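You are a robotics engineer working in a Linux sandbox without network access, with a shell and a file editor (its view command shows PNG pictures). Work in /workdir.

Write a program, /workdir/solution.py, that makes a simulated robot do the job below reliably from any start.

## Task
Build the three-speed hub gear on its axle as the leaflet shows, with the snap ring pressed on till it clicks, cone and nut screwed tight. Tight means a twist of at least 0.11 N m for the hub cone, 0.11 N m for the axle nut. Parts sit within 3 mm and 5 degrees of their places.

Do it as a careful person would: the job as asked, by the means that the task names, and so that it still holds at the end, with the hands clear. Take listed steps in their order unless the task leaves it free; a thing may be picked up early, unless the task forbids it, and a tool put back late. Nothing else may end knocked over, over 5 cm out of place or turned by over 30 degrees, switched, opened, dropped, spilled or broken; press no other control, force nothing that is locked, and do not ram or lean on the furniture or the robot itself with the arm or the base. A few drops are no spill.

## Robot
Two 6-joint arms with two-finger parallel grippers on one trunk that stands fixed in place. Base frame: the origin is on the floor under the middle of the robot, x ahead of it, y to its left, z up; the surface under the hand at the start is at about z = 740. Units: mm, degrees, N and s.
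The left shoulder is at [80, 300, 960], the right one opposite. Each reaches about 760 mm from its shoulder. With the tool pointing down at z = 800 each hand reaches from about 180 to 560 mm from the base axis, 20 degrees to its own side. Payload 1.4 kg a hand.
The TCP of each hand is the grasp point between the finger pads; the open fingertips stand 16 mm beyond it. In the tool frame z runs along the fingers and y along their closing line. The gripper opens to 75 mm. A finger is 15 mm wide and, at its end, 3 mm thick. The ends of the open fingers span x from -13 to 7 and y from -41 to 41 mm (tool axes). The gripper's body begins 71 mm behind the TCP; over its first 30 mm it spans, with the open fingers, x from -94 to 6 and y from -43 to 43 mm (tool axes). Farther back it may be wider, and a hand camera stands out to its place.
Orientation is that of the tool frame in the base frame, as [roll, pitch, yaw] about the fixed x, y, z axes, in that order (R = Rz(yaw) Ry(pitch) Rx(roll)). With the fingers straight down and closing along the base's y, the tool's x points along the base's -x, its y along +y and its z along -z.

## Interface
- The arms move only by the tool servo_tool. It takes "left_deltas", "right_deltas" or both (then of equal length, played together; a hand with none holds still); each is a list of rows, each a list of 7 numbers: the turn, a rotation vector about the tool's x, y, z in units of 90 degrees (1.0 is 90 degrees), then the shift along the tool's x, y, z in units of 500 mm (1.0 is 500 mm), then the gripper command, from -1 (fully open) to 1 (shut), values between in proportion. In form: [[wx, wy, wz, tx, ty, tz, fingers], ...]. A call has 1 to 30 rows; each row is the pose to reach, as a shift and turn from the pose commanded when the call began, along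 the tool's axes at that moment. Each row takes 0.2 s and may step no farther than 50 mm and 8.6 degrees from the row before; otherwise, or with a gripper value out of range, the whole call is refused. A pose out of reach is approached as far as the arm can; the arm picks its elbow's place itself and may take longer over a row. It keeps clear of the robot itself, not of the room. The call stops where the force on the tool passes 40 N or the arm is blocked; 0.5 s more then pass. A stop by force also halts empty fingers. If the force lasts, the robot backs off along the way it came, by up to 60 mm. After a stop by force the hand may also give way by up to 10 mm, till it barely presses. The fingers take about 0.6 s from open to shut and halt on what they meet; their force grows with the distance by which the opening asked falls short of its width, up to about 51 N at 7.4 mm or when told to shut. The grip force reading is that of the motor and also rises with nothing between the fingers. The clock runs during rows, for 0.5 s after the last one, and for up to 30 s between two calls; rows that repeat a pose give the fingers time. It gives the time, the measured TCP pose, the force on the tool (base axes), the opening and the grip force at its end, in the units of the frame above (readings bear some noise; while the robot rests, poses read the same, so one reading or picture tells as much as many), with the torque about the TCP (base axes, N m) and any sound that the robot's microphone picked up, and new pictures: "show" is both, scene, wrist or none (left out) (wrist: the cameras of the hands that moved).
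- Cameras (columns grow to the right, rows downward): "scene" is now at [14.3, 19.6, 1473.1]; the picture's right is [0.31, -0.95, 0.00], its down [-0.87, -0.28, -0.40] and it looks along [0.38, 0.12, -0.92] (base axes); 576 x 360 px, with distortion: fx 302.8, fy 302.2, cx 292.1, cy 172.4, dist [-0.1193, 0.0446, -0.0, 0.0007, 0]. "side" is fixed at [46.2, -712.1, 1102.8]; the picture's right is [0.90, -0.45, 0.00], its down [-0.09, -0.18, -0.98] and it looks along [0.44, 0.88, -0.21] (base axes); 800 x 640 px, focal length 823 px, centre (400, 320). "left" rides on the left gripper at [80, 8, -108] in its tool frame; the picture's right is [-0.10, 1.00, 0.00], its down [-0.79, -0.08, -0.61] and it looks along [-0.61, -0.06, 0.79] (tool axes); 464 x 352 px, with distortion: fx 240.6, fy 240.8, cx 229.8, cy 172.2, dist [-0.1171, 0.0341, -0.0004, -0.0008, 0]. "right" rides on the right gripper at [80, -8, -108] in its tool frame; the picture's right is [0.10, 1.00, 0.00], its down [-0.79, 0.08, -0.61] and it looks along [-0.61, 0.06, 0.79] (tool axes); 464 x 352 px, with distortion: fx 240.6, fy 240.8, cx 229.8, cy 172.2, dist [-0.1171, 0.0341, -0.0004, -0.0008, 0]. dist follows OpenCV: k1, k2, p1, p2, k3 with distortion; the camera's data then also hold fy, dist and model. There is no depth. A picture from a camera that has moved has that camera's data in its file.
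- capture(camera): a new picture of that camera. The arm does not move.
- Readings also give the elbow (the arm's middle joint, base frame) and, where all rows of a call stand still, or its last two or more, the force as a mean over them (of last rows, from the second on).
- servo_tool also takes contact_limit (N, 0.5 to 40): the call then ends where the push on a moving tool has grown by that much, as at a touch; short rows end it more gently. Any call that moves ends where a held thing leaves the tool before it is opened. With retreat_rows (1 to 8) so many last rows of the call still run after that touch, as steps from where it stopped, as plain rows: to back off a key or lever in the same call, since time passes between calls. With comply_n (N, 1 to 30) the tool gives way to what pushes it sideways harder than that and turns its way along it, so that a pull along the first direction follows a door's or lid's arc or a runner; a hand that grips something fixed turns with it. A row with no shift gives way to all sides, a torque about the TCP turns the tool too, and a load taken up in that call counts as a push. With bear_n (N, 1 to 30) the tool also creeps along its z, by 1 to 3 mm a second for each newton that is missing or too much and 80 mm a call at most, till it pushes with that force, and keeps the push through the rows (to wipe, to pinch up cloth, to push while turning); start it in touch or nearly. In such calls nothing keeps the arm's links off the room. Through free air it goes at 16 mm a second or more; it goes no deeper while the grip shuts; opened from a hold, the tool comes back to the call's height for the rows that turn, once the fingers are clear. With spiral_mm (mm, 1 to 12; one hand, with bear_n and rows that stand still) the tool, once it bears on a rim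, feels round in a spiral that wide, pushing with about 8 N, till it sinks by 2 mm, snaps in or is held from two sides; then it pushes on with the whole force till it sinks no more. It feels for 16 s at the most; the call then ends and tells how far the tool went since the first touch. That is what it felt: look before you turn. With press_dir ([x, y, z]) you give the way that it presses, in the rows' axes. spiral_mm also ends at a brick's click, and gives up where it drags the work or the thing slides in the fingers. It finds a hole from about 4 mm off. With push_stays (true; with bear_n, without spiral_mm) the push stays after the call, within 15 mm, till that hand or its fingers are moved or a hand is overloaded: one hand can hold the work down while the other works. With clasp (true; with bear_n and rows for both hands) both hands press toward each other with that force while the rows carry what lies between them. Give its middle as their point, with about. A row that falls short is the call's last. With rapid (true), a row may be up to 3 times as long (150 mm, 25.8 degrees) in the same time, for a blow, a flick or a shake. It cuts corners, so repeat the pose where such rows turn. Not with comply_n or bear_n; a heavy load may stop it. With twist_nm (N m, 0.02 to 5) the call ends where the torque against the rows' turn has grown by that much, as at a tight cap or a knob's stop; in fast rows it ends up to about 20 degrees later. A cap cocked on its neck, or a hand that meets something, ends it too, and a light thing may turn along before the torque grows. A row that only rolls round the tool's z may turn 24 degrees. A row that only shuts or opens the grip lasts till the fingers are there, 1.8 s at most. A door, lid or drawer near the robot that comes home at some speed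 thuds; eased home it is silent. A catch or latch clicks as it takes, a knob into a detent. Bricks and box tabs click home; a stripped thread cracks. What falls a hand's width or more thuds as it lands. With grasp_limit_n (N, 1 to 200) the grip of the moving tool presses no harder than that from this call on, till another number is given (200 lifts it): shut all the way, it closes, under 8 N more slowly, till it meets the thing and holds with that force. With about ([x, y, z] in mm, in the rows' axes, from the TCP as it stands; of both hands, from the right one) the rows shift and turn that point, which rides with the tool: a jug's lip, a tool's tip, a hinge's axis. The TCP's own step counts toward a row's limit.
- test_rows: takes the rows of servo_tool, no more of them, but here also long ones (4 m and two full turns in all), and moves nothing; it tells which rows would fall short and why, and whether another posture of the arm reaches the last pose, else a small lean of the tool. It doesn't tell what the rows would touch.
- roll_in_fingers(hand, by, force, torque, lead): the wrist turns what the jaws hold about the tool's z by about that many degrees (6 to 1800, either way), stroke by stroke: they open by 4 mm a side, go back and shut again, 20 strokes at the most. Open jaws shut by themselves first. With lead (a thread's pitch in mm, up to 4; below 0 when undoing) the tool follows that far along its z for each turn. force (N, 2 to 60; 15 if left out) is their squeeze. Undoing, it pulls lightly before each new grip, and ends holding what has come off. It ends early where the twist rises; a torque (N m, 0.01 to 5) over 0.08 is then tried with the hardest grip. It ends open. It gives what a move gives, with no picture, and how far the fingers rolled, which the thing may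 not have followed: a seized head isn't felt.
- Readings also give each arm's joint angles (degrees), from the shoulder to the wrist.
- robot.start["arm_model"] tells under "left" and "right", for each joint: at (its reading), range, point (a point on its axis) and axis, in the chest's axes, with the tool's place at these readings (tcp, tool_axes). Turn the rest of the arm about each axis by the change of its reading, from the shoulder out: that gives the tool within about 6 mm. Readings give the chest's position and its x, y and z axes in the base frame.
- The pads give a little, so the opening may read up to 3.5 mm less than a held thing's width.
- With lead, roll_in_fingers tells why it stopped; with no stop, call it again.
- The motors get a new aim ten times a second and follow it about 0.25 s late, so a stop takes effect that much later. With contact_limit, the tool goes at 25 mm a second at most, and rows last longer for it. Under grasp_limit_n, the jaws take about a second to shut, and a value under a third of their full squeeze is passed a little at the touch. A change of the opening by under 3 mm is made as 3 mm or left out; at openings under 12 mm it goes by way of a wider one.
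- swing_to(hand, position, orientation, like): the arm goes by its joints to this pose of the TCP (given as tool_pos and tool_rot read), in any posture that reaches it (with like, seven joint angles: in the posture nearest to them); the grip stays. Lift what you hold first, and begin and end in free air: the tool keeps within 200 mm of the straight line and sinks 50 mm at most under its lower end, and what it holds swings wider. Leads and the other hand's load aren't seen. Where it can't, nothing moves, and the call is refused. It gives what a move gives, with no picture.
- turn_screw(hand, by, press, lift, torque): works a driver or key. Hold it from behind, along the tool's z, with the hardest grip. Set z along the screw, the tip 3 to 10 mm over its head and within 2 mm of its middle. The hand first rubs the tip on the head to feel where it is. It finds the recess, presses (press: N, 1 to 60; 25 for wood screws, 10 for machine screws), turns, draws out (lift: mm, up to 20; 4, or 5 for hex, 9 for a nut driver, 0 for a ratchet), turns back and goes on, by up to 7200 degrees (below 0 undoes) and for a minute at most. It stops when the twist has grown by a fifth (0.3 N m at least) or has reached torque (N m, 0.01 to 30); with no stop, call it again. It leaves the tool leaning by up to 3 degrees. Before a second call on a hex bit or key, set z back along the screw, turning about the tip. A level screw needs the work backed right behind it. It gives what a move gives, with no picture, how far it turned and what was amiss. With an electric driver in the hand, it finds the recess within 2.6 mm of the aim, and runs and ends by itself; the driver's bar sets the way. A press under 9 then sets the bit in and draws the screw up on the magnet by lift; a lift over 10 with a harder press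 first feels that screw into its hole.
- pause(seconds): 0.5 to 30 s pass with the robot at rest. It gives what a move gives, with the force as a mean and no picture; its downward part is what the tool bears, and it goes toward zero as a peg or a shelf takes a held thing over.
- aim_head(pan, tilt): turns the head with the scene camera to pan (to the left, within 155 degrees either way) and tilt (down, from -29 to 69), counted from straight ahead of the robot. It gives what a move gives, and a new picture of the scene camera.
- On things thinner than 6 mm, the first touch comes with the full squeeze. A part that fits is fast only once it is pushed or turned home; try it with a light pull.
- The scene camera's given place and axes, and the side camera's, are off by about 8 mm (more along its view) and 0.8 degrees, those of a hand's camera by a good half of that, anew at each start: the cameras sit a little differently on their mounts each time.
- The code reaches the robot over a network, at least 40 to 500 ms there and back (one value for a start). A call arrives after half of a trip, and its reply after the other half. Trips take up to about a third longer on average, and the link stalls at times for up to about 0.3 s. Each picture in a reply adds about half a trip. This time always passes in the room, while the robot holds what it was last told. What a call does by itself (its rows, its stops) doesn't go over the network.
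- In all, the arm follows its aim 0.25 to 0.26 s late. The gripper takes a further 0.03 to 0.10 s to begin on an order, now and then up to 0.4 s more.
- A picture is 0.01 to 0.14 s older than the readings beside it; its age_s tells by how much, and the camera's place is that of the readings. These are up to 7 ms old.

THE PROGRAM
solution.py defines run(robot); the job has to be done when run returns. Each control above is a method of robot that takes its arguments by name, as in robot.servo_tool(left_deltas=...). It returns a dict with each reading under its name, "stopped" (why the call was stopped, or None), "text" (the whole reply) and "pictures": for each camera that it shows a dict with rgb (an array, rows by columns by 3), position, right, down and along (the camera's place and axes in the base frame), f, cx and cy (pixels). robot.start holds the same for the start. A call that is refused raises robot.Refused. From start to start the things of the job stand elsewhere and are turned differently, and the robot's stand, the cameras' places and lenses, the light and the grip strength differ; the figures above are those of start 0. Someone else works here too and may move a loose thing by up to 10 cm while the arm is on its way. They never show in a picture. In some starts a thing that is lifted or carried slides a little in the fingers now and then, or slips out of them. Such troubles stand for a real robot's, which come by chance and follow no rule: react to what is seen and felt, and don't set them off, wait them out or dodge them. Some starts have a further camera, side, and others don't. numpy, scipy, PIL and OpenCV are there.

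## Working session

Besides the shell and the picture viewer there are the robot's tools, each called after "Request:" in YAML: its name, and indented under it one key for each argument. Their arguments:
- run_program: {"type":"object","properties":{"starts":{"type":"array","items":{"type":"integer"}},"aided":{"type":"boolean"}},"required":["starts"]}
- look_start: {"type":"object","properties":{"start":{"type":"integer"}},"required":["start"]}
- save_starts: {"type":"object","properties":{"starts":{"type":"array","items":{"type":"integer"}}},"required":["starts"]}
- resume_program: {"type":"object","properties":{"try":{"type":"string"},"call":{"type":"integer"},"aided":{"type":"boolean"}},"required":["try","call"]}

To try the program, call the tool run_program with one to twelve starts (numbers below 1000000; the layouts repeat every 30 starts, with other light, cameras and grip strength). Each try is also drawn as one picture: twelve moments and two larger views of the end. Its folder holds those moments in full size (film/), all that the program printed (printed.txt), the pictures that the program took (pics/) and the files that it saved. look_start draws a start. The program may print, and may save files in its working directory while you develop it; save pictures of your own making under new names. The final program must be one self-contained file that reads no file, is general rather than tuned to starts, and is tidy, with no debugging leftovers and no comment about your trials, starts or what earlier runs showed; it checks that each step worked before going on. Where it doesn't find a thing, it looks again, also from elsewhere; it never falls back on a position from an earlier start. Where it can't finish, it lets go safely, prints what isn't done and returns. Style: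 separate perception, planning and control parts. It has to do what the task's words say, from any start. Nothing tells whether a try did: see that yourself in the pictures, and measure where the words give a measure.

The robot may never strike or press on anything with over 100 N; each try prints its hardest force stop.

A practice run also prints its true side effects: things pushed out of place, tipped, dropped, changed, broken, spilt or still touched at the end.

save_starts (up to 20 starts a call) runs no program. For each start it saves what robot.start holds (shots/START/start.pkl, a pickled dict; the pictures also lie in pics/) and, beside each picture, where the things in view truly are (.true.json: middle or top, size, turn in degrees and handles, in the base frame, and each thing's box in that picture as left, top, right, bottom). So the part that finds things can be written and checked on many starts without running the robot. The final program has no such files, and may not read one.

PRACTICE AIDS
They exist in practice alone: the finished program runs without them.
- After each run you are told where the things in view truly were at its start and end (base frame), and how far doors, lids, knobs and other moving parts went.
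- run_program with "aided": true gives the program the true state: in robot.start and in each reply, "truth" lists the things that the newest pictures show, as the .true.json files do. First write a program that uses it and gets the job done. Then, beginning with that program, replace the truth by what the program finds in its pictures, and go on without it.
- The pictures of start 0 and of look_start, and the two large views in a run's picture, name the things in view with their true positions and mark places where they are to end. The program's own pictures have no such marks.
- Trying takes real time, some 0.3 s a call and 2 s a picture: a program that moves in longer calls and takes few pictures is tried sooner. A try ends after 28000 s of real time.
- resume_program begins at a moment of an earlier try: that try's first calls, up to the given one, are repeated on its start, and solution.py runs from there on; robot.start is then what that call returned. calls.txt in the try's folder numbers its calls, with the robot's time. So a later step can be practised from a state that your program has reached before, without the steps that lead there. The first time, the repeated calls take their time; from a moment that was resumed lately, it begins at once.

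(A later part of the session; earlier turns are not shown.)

```bash
cd /workdir; ls; wc -l src/*
```

```text
build.py
dev
pics
runs
shots
show0.py
show1.py
solution.py
src
start0
    14 src/00_head.py
   122 src/10_geometry.py
    83 src/20_kinematics.py
   125 src/30_shapes.py
    57 src/32_models.py
   109 src/34_parts.py
    49 src/36_leaflet.py
   290 src/40_vision.py
    46 src/42_colour.py
   129 src/45_calibration.py
   132 src/47_finding.py
   316 src/48_survey.py
   193 src/49_gauging.py
   389 src/50_planning.py
   190 src/60_arm.py
   511 src/70_handling.py
    99 src/80_job.py
  2854 total
```

```bash
cd /workdir; cat src/00_head.py src/32_models.py src/34_parts.py src/36_leaflet.py
```

```text
"""Builds the three-speed hub gear on its axle."""

import collections
import contextlib
import functools
import itertools
import math

import cv2
import numpy as np
from scipy.linalg import block_diag
from scipy.spatial import ConvexHull, cKDTree
from scipy.spatial.transform import Rotation

CAMERA = (80, 0, -108)


def mirrored(points, opening):
    """Points of one finger (y counted from its pad), placed on both fingers."""
    return [(np.array(points, float) + (0, opening / 2, 0)) * (1, side, 1) for side in (1, -1)]


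def finger_outline(opening):
    """The edges of the fingers that the hand's own camera sees."""
    shape = Shape(2)
    for chain in ([(4.87, 0, 16.45), (4.87, 3.34, 16.45), (5.57, 7.77, -11.25), (5.51, 23.16, -48)],
                  [(5.58, 3.36, -50), (4.87, 0, 16.45), (-5.98, 0, 14.33), (-20.68, 0.5, 0),
                   (-40.42, 1.86, -22), (-56.06, 2.78, -40)]):
        for points in mirrored(chain, opening):
            for start, end in zip(points, points[1:]):
                shape.line(start, end)
    return shape


def box(x, y, z):
    return list(itertools.product(x, y, z))


@functools.lru_cache(maxsize=None)
def hand_shape(opening, with_camera=True):
    """The gripper's bodies in the tool frame."""
    sections = [[(front, inner, z), (front, outer, z), (back, rear, z), (back, inner, z)] for z, front, back, inner, outer, rear in
                ((16.9, 5.24, -5.37, 0, 3.34, 2.72), (-11.25, 5.53, -30.8, 1.3, 7.77, 8.38), (-48, 5.54, -66.1, 3.3, 23.2, 22.4))]
    shape = Outline(2)
    for corners in (sections[0] + sections[1], sections[1] + sections[2], box((-92, 6), (3, 24), (-70, -48))):
        for finger in mirrored(corners, opening):
            shape.solid(finger)
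    for tip, middle, root in zip(*(mirrored(section, opening) for section in sections)):
        for start, end in (*zip(tip, np.roll(tip, 1, 0)), *zip(tip, middle), *zip(middle, (middle + root) / 2)):
            shape.line(start, end)
    shape.solid(box((-94, 6), (-45, 45), (-130, -56)))
    if with_camera:
        shape.solid(apply(frame(CAMERA, rot((0, -37.7, 0))), box((-22, 22), (-30, 30), (-27, 1))))
        shape.solid(box((-25, 90), (-25, 25), (-140, -115))).solid(box((-78, 12), (-35, 35), (-205, -130)))
    return shape


FINGERTIP = np.array([(5.24, 0, 16.9), (-5.37, 0, 16.9)])
FINGER_END = box((-5.37, 5.24), (0, 3.3), (16.9,))
PEDESTAL = Shape().solid(box((-160, 162), (-418, 418), (845, 895)))
KEEP_OUT = Shape().solid(box((0, 180), (-436, 436), (827, 913))), np.eye(4)
FIXTURE = (Shape(2.5).prism(rectangle(64, 96), 0, 7.25).prism(rectangle(39.5, 39.5), 7.25, 28.2)
           .cylinder(12.76, 28.2, 40.8).cylinder(8.6, 40.8, 59).cylinder(8.57, 59, 69.6, rims=(False, True))
           .cylinder(4.67, 69.6, 145, rims=(False, False)).circle(3.66, 146.7))
FIXTURE_BASE = Shape().solid(box((-32, 32), (-48, 48), (0, 7.25))).solid(box((-19.7, 19.7), (-19.7, 19.7), (7, 28.2)))
FIXTURE_FITTINGS = Shape().cylinder(12, 28, 70).cylinder(4.7, 70, 147)
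for bolt in rectangle(40.1, 74.3):
    FIXTURE.circle(4.9, 11.45, bolt)
    FIXTURE_FITTINGS.cylinder(4.9, 7.25, 11.45, bolt)


def tube(radius, height, bore, spacing=1.0):
    return Shape(spacing).cylinder(radius, 0, height).circle(bore, height)


PIN_HOLES = ngon(16.05, 3)
PAWL_SLOTS = ngon(17.7, 2, 90)
SNAP_BORE = 18


def cage_shape():
    shape = Shape().cylinder(28, 0, 5).cylinder(23.6, 5, 18).circle(9.1, 18)
    for hole in PIN_HOLES:
        shape.circle(2.7, 18, hole)
    return shape


def plate_shape():
    shape = tube(22, 5, 5.35, 1.5)
    for hole in PIN_HOLES:
        shape.circle(2.8, 5, hole)
    return shape


def gear_ring_shape():
    shape = Shape().cylinder(28, 0, 33.8).cylinder(24, 33.8, 40).circle(10.9, 40)
    for slot in PAWL_SLOTS:
        shape.outline(rectangle(13.2, 6.1, slot), 40)
    return shape


def sprocket_shape():
    tooth = np.array([(22.9, -3.4), (29.3, -1.7), (29.3, 1.7), (22.9, 3.4)])
    teeth = np.concatenate([tooth @ rot(UP * (7 + k * 360 / 13))[:2, :2].T for k in range(13)])
    shape = Shape(1.5).outline(teeth, 4.05).circle(18, 5)
    return shape.cylinder(22, 0, 5, rims=(False, False), flanks=False).cylinder(29.3, 1, 4, rims=(False, False), flanks=False)


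def pawl_shape():
    half = np.array([(3.35, -2.5), (6, -0.45), (6, 2.5)])
    return Shape(1).prism(np.r_[half, -half], 0, 14)


def ball_ring_shape():
    return Shape().cylinder(29, 0, 19).cylinder(27.7, 19, 20, rims=(False, False), flanks=False).circle(14.9, 20)


def driver_shape():
    return (Shape().cylinder(13.8, 0, 9.7).cylinder(21.5, 9.7, 13.3).cylinder(17.55, 13.3, 26, rims=(True, False))
            .circle(17.55, 27.5).circle(12.4, 27.5))


def cone_shape():
    return Shape(1).cylinder(10.1, 0, 2.2, rims=(True, False)).cylinder(12.3, 2.2, 13.7).circle(4.5, 13.7)


Marks = collections.namedtuple("Marks", "rings width phase period")
Marks.__doc__ = "Holes, grooves or lugs: circles (radius and height) that run through them, and their width, bearing and spacing in degrees."
LUGS = Marks([(16.6, 4), (17.1, 4)], 10, 0, 120)
BRASS, DARK, SILVER, BLUE = "brass", "dark", "silver", "blue"


class Kind:
    """A kind of part: its shape, the turn after which it looks the same (0 if round), and its colour."""

    def __init__(self, name, shape, period, colour, marks=None):
        self.name, self.shape, self.period, self.colour, self.marks = name, shape, period, colour, marks
        corners = np.concatenate(shape.hulls)
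        self.height, self.radius = corners[:, 2].max(), np.hypot(*corners[:, :2].T).max()
        self.flat = bool(self.height < 6)
        self.shows_at = self.height * (0.85 if colour == SILVER else 0.5)


AXLE = Kind("axle", FIXTURE, 180, SILVER)
CAGE = Kind("planet cage", cage_shape(), 120, BRASS, Marks([(radius, 18) for radius in (15, 16, 17)], 18, 0, 120))
PIN = Kind("pinion pin", Shape(1).cylinder(2.5, 0.5, 27.3, rims=(True, False)).circle(1.8, 28).circle(1.8, 0), 0, SILVER)
PINION = Kind("planet pinion", tube(8, 10, 2.7), 0, DARK)
PLATE = Kind("cage plate", plate_shape(), 120, BRASS, Marks([(radius, 5) for radius in (15, 16, 17)], 18, 0, 120))
CLUTCH = Kind("sliding clutch", tube(8, 19, 5.05).prism(rectangle(24, 6), 0, 4).prism(rectangle(6, 24), 0, 4), 90, DARK)
GEAR_RING = Kind("gear ring", gear_ring_shape(), 180, SILVER, Marks([(radius, 40) for radius in (16.7, 17.7, 18.7)], 42, 90, 180))
SPRING = Kind("clutch spring", Shape(1).cylinder(6.7, 0.7, 17.3), 0, BLUE)
PAWL = Kind("pawl", pawl_shape(), 180, DARK)
BALL_RING = Kind("ball ring", ball_ring_shape(), 0, DARK)
DRIVER = Kind("sprocket driver", driver_shape(), 120, SILVER, Marks([(17.3, height) for height in (15.5, 18, 20.5, 23, 25)], 14, 0, 120))
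SPROCKET = Kind("sprocket", sprocket_shape(), 360 / 13, DARK)
SNAP_RING = Kind("snap ring", Shape().cylinder(21.95, 0.5, 4.5).circle(SNAP_BORE, 4.5), 0, BLUE)
RACE = Kind("ball race", Shape(1).cylinder(11.8, 0.5, 4).circle(5.6, 4), 0, BRASS)
CONE = Kind("hub cone", cone_shape(), 0, DARK)
NUT = Kind("axle nut", Shape(1).prism(ngon(9.85, 6), 0, 8.6).circle(5.2, 8.6), 60, SILVER)

PARTS_LIST = collections.Counter({CAGE: 1, PIN: 3, PINION: 3, PLATE: 1, CLUTCH: 1, GEAR_RING: 1, SPRING: 1, PAWL: 2,
                                  BALL_RING: 1, DRIVER: 1, SPROCKET: 1, SNAP_RING: 1, RACE: 1, CONE: 1, NUT: 1})
LYING = {PAWL: 2.5, SPRING: 7.0, PIN: 2.5, PINION: 7.8}
ON_TRAY = [(PIN, upright((-62, 95, 10))), (PIN, upright((-62, 55, 10))), (PIN, upright((-62, 15, 10))),
           (PLATE, upright((-5, 80.2, 20), 40)), (SPROCKET, upright((15.2, -5.2, 20), 10)),
           (SNAP_RING, upright((45.2, -88.5, 20))), (RACE, upright((-17.3, -85.8, 20)))]
TRAY = Shape(2.5).prism(rectangle(164, 240.4), 0, 10).prism(rectangle(28, 230.6, (-62, 0)), 10, 16)
for (kind, pose), radius in zip(ON_TRAY[3:], (11, 20, 19, 8)):
    TRAY.cylinder(radius, 10, 20, pose[:2, 3], rims=(False, False), flanks=False)
TRAY_FITTINGS = Shape().cylinder(6, 10, 22, (55, 80)).solid(box((-66, -58), (-88, -24), (15, 16)))


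def loaded_tray(contents=ON_TRAY, spacing=2.5):
    """The tray with the parts that it holds."""
    shape = Shape(spacing).join(TRAY, np.eye(4))
    for kind, pose in contents:
        shape.join(kind.shape, pose)
    return shape


# ---------------------------------------------------------------------------
# The leaflet
# ---------------------------------------------------------------------------

AXLE_TOP = 146.7


class Step(collections.namedtuple("Step", "kind carrier height entries offsets period drop", defaults=([(0, 0)], 0, 0))):
    """A part, the part that locates it, its foot's height when it is let go, the heights at which it enters a fit,
    its places on the locating part, the turns by which it fits there (0 if any), and how much deeper it ends."""

    @property
    def eccentric(self):
        return self.kind in (PIN, PINION, PAWL)


LEAFLET = [Step(CAGE, AXLE, 41.4, (AXLE_TOP, 69.6)),
           Step(PIN, CAGE, 49.6, (59.4,), PIN_HOLES),
           Step(PINION, PIN, 59.4, (77.6,)),
           Step(PLATE, CAGE, 69.4, (AXLE_TOP, 77.6), period=120),
           Step(CLUTCH, AXLE, 74.4, (AXLE_TOP,)),
           Step(GEAR_RING, CAGE, 47.4, (77.6, 69.4)),
           Step(SPRING, AXLE, 93.4, (AXLE_TOP,)),
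           Step(PAWL, GEAR_RING, 81.4, (87.4,), PAWL_SLOTS, 180),
           Step(BALL_RING, GEAR_RING, 82, (95.4,)),
           Step(DRIVER, BALL_RING, 91.8, (AXLE_TOP, 102)),
           Step(SPROCKET, DRIVER, 105.8, (117.8,), period=120),
           Step(SNAP_RING, DRIVER, 112.3, (119.5,), drop=1.3),
           Step(RACE, DRIVER, 121.5, (AXLE_TOP,), drop=5),
           Step(CONE, AXLE, 126.5, (AXLE_TOP,), drop=4),
           Step(NUT, AXLE, 142.3, (AXLE_TOP,), drop=6)]


class Site(collections.namedtuple("Site", "step carrier offset")):
    """One place of a step."""

    def seat(self, yaw=0.0, height=None):
        """The part's pose there, turned as near to yaw as it fits, or the same at another height."""
        if self.step.period:
            yaw += wrap(yaw_of(self.carrier.pose) - yaw, self.step.period)
        top = apply(self.carrier.pose, (*self.offset, self.carrier.kind.height))
        return upright((*top[:2], TABLE + (self.step.height if height is None else height)), yaw)

    @property
    def movable(self):
        """The parts that locate the place and may have shifted on the axle, outermost first."""
        return [part for part in (self.carrier, *self.carrier.carriers) if part.kind is not AXLE][::-1]
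```

```bash
cd /workdir; cat src/10_geometry.py src/20_kinematics.py src/30_shapes.py
```

```text
# ---------------------------------------------------------------------------
# Geometry: millimetres and degrees, poses as 4 x 4 matrices
# ---------------------------------------------------------------------------

TABLE = 740.0
UP = np.array([0.0, 0.0, 1.0])


def rot(vector):
    """Rotation matrix of a rotation vector."""
    return cv2.Rodrigues(np.radians(np.asarray(vector, float)))[0]


def rotvec(R):
    """Rotation vector of a rotation matrix."""
    w = np.array([R[2, 1] - R[1, 2], R[0, 2] - R[2, 0], R[1, 0] - R[0, 1]]) / 2
    sine, cosine = np.linalg.norm(w), (np.trace(R) - 1) / 2
    if sine < 1e-4 and cosine < 0:
        return np.degrees(cv2.Rodrigues(R)[0].ravel())
    return np.degrees(w * (np.arctan2(sine, cosine) / sine if sine > 1e-12 else 1))


def frame(position=(0, 0, 0), R=None):
    T = np.eye(4)
    T[:3, 3] = position
    if R is not None:
        T[:3, :3] = R
    return T


def twist(x):
    """Pose of a shift x[:3] and a rotation vector x[3:]."""
    return frame(x[:3], rot(x[3:6]))


def untwist(T):
    return np.r_[T[:3, 3], rotvec(T[:3, :3])]


def inv(T):
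    return np.linalg.inv(T)


def apply(T, points):
    return np.asarray(points, float) @ T[:3, :3].T + T[:3, 3]


def shifted(T, shift):
    """T moved along the axes of the base frame."""
    return frame(shift) @ T


def raised(T, height):
    return shifted(T, UP * height)


def turned(T, vector, about):
    """T turned by a rotation vector about a point of the base frame."""
    return frame(about, rot(vector)) @ frame(-np.asarray(about, float)) @ T


def between(A, B, part):
    """The pose that lies the given part of the way from A to B."""
    R = A[:3, :3] @ rot(rotvec(A[:3, :3].T @ B[:3, :3]) * part)
    return frame(A[:3, 3] + (B[:3, 3] - A[:3, 3]) * part, R)


def upright(position, yaw=0.0):
    return frame(position, rot(UP * yaw))


def leaning(position, azimuth, pitch):
    """Tool pose with a level closing line, the fingers leaning out by pitch toward azimuth."""
    return frame(position, rot(UP * azimuth) @ rot((0, -pitch, 0)) @ np.diag([-1.0, 1.0, -1.0]))


def heading(vector):
    return np.degrees(np.arctan2(vector[1], vector[0]))


def direction(azimuth):
    return rot(UP * azimuth)[:, 0]


def yaw_of(T):
    return np.degrees(np.arctan2(T[1, 0] - T[0, 1], T[0, 0] + T[1, 1]))


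def tilt_of(T):
    return np.degrees(np.arccos(np.clip(T[2, 2], -1, 1)))


def azimuth_of(tool):
    return heading(tool[:3, 1]) - 90


def pitch_of(tool):
    return np.degrees(np.arctan2(tool[:3, 2] @ direction(azimuth_of(tool)), -tool[2, 2]))


def wrap(angle, period=360.0):
    return (angle + period / 2) % period - period / 2


def norm(vector):
    return float(np.linalg.norm(vector))


def unit(vector):
    return vector / norm(vector)


def ngon(radius, corners, phase=0.0, centre=(0, 0)):
    angles = np.radians(phase) + np.arange(corners) * 2 * np.pi / corners
    return np.c_[np.cos(angles), np.sin(angles)] * radius + centre


def rectangle(length, width, centre=(0, 0), yaw=0.0):
    corners = np.array([[1, 1], [-1, 1], [-1, -1], [1, -1]]) * (length / 2, width / 2)
    return corners @ rot(UP * yaw)[:2, :2].T + centre


# ---------------------------------------------------------------------------
# Kinematics
# ---------------------------------------------------------------------------

class Chain:
    """Nominal kinematics of one arm. Joints: swivel, shoulder, elbow, wrist pitch, yaw and roll."""

    AXES = (2, 1, 1, 1, 0, 2)
    MASSES = np.array([0.0, 1.47, 0.98, 0.47, 0.40, 0.70])

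    def __init__(self, model, chest):
        real = [i for i, axis in enumerate(model["axis"]) if norm(axis) > 0.5]
        points = np.array(model["point"])[real] + chest
        axes = np.array(model["axis"])[real]
        tool = frame(np.array(model["tcp"]) + chest, rot(rotvec(np.array(model["tool_axes"]).T)))
        wrist = points[5] + axes[5] * np.dot(points[4] - points[5], axes[5])
        self.base = np.r_[points[0, :2], points[1, 2]]
        self.links = np.zeros((6, 3))
        self.links[0] = self.base
        self.links[1, 0] = norm(points[1] - self.base)
        self.links[2:5, 2] = [norm(points[2] - points[1]), norm(points[3] - points[2]), norm(wrist - points[3])]
        self.tip = -apply(inv(tool), wrist)
        self.centres = np.r_[self.links[1:] / 2, [UP * 0.45 * self.tip[2]]]
        at = self.joints(tool)
        signs = np.sign([np.dot(T[:3, k], a) for T, k, a in zip(self.frames(at), self.AXES, axes)])
        travel = np.array(model["range"])[real] - np.array(model["at"])[real, None]
        self.limits = np.sort(at[:, None] + signs[:, None] * travel, axis=1)
        self.limits[2, 0] = 0.0

    def frames(self, q):
        """Frames of the six links and of the tool."""
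        T, out = np.eye(4), []
        for link, axis, angle in zip(self.links, self.AXES, np.radians(q)):
            i, j = (axis + 1) % 3, (axis + 2) % 3
            step = frame(link)
            step[i, i] = step[j, j] = math.cos(angle)
            step[j, i] = math.sin(angle)
            step[i, j] = -step[j, i]
            T = T @ step
            out.append(T)
        return np.array(out + [T @ frame(self.tip)])

    def tool(self, q):
        return self.frames(q)[6]

    def joints(self, T):
        """Joint angles for a tool pose; out of reach the elbow comes out straight."""
        wrist = T[:3, 3] - T[:3, :3] @ self.tip - self.base
        swivel = math.atan2(wrist[1], wrist[0])
        cos, sin = math.cos(swivel), math.sin(swivel)
        ahead, aside = cos * T[0] + sin * T[1], cos * T[1] - sin * T[0]
        lean = math.atan2(ahead[2], T[2, 2]) % (2 * math.pi)
        upper, fore, hand = self.links[2:5, 2]
        out = math.hypot(wrist[0], wrist[1]) - self.links[1, 0] - hand * math.sin(lean)
        up = wrist[2] - hand * math.cos(lean)
        elbow = math.acos(min(1, max(-1, (out ** 2 + up ** 2 - upper ** 2 - fore ** 2) / (2 * upper * fore))))
        shoulder = math.atan2(out, up) - math.atan2(fore * math.sin(elbow), upper + fore * math.cos(elbow))
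        yaw = -math.asin(min(1, max(-1, aside[2])))
        return np.degrees([swivel, shoulder, elbow, lean - shoulder - elbow, yaw, math.atan2(aside[0], aside[1])])

    def margin(self, q):
        """Degrees between the joints and their nearest limit."""
        return min((q - self.limits[:, 0]).min(), (self.limits[:, 1] - q).min())

    def axes(self, frames):
        return frames[np.arange(6), :3, self.AXES]

    def gravity(self, q):
        """Torque (N m) of the arm's own weight about each joint."""
        frames = self.frames(q)
        centres = np.einsum("nij,nj->ni", frames[:6, :3, :3], self.centres) + frames[:6, :3, 3]
        mass = np.cumsum(self.MASSES[::-1])[::-1]
        moment = np.cumsum((centres * self.MASSES[:, None])[::-1], axis=0)[::-1] - mass[:, None] * frames[:6, :3, 3]
        axes = self.axes(frames)
        return 9.81e-3 * (moment[:, 0] * axes[:, 1] - moment[:, 1] * axes[:, 0])

    def torques(self, q, force, moment=(0, 0, 0)):
        """Joint torques (N m) with which the TCP exerts a force and a moment."""
        frames = self.frames(q)
        levers = (frames[6, :3, 3] - frames[:6, :3, 3]) / 1000
        return (self.axes(frames) * (np.cross(levers, force) + moment)).sum(1)


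# ---------------------------------------------------------------------------
# Models of the things, in their own frames (z up, origin under the middle)
# ---------------------------------------------------------------------------

class Shape:
    """Upright cylinders and convex solids, with sample points on the edges that a camera can see."""

    def __init__(self, spacing=1.5):
        self.spacing = spacing
        self.points = np.zeros((0, 3))
        self.tangents = np.zeros((0, 3))
        self.cylinders = []
        self.solids = []

    def _samples(self, length, least):
        return max(least, round(length / self.spacing))

    def _edge(self, points, tangents):
        self.points = np.r_[self.points, points]
        self.tangents = np.r_[self.tangents, tangents]
        return self

    def line(self, start, end):
        span = np.subtract(end, start)
        n = self._samples(norm(span), 1)
        return self._edge(start + np.outer((np.arange(n) + 0.5) / n, span), np.tile(span / norm(span), (n, 1)))

    def circle(self, radius, z, centre=(0, 0)):
        x, y = ngon(1, self._samples(2 * np.pi * radius, 10)).T
        return self._edge(np.c_[x, y, 0 * x] * radius + (*centre, z), np.c_[-y, x, 0 * x])

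    def outline(self, corners, z):
        for start, end in zip(corners, np.roll(corners, -1, 0)):
            self.line(np.r_[start, z], np.r_[end, z])
        return self

    def cylinder(self, radius, low, high, centre=(0, 0), rims=(True, True), flanks=True):
        self.cylinders.append((*centre, radius, low, high, self._samples(high - low, 2) if flanks else 0))
        for z, seen in zip((low, high), rims):
            if seen:
                self.circle(radius, z, centre)
        return self

    def solid(self, corners):
        """A convex body that hides things but has no edges of its own."""
        corners = np.asarray(corners, float)
        self.solids.append((np.unique(ConvexHull(corners).equations.round(4), axis=0), corners))
        return self

    def prism(self, corners, low, high):
        self.solid([(*corner, z) for corner in corners for z in (low, high)])
        for corner in corners:
            self.line(np.r_[corner, low], np.r_[corner, high])
        return self.outline(corners, low).outline(corners, high)

    def join(self, other, pose):
        """Adds another shape that stands upright at the pose."""
        for x, y, radius, low, high, n in other.cylinders:
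            self.cylinder(radius, low + pose[2, 3], high + pose[2, 3], apply(pose, (x, y, 0))[:2], (False, False), n > 0)
        for _, corners in other.solids:
            self.solid(apply(pose, corners))
        some = slice(None, None, max(1, round(self.spacing / other.spacing)))
        return self._edge(apply(pose, other.points[some]), other.tangents[some] @ pose[:3, :3].T)

    def edges(self, eye):
        """Points and tangents of all edges, with the cylinders' flanks as seen from eye."""
        points, tangents = [self.points], [self.tangents]
        for x, y, radius, low, high, n in self.cylinders:
            toward = math.atan2(eye[1] - y, eye[0] - x)
            spread = math.acos(min(1, radius / max(1e-6, math.hypot(eye[0] - x, eye[1] - y))))
            for angle in (toward + spread, toward - spread):
                foot = (x + radius * math.cos(angle), y + radius * math.sin(angle), low)
                points.append(foot + np.outer((np.arange(n) + 0.5) / max(n, 1), UP * (high - low)))
                tangents.append(np.tile(UP, (n, 1)))
        return np.concatenate(points), np.concatenate(tangents)

    def hides(self, points, eye, grow):
        """Which of the points the shape, grown by so much, hides from eye."""
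        rays, hidden = eye - points, np.zeros(len(points), bool)
        with np.errstate(all="ignore"):
            a = (rays[:, :2] ** 2).sum(1)
            for x, y, radius, low, high, _ in self.cylinders:
                offsets = points[:, :2] - (x, y)
                b = (offsets * rays[:, :2]).sum(1)
                root = np.sqrt(b * b - a * ((offsets ** 2).sum(1) - (radius + grow) ** 2))
                under, over = (low - grow - points[:, 2]) / rays[:, 2], (high + grow - points[:, 2]) / rays[:, 2]
                enter = np.maximum(np.maximum((-b - root) / a, np.minimum(under, over)), 0)
                hidden |= enter < np.minimum(np.minimum((-b + root) / a, np.maximum(under, over)), 1)
            for planes, _ in self.solids:
                slopes = rays @ planes[:, :3].T
                cuts = (grow - planes[:, 3] - points @ planes[:, :3].T) / slopes
                hidden |= np.where(slopes < 0, cuts, 0).max(1, initial=0) < np.where(slopes >= 0, cuts, 1).min(1, initial=1)
        return hidden

    def hulls(self):
        """The corners of each convex body."""
        rounds = [np.array([(*corner, z) for corner in ngon(radius, 24, 0, (x, y)) for z in (low, high)])
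                  for x, y, radius, low, high, _ in self.cylinders]
        return rounds + [corners for _, corners in self.solids]

    def cloud(self):
        """Points all over the surface."""
        points = []
        for corners in self.hulls:
            step = np.clip(np.ptp(corners, axis=0).max() / 20, 2.5, 14)
            for a, b, c in corners[ConvexHull(corners).simplices]:
                n = math.ceil(max(norm(b - a), norm(c - a), norm(c - b)) / step)
                i, j = np.triu_indices(n + 1)
                points.append(a + np.outer(i / n, b - a) + np.outer(1 - j / n, c - a))
        points = np.concatenate(points)
        step = np.clip(np.ptp(points, axis=0).max() / 50, 2, 12)
        return points[np.unique((points / step).round(), axis=0, return_index=True)[1]]


class Outline(Shape):
    """A shape of which only the edges against the background count."""

    def edges(self, eye):
        points, tangents = super().edges(eye)
        rim = ~self.hides(2 * points - eye, eye, -0.1)
        return points[rim], tangents[rim]
```

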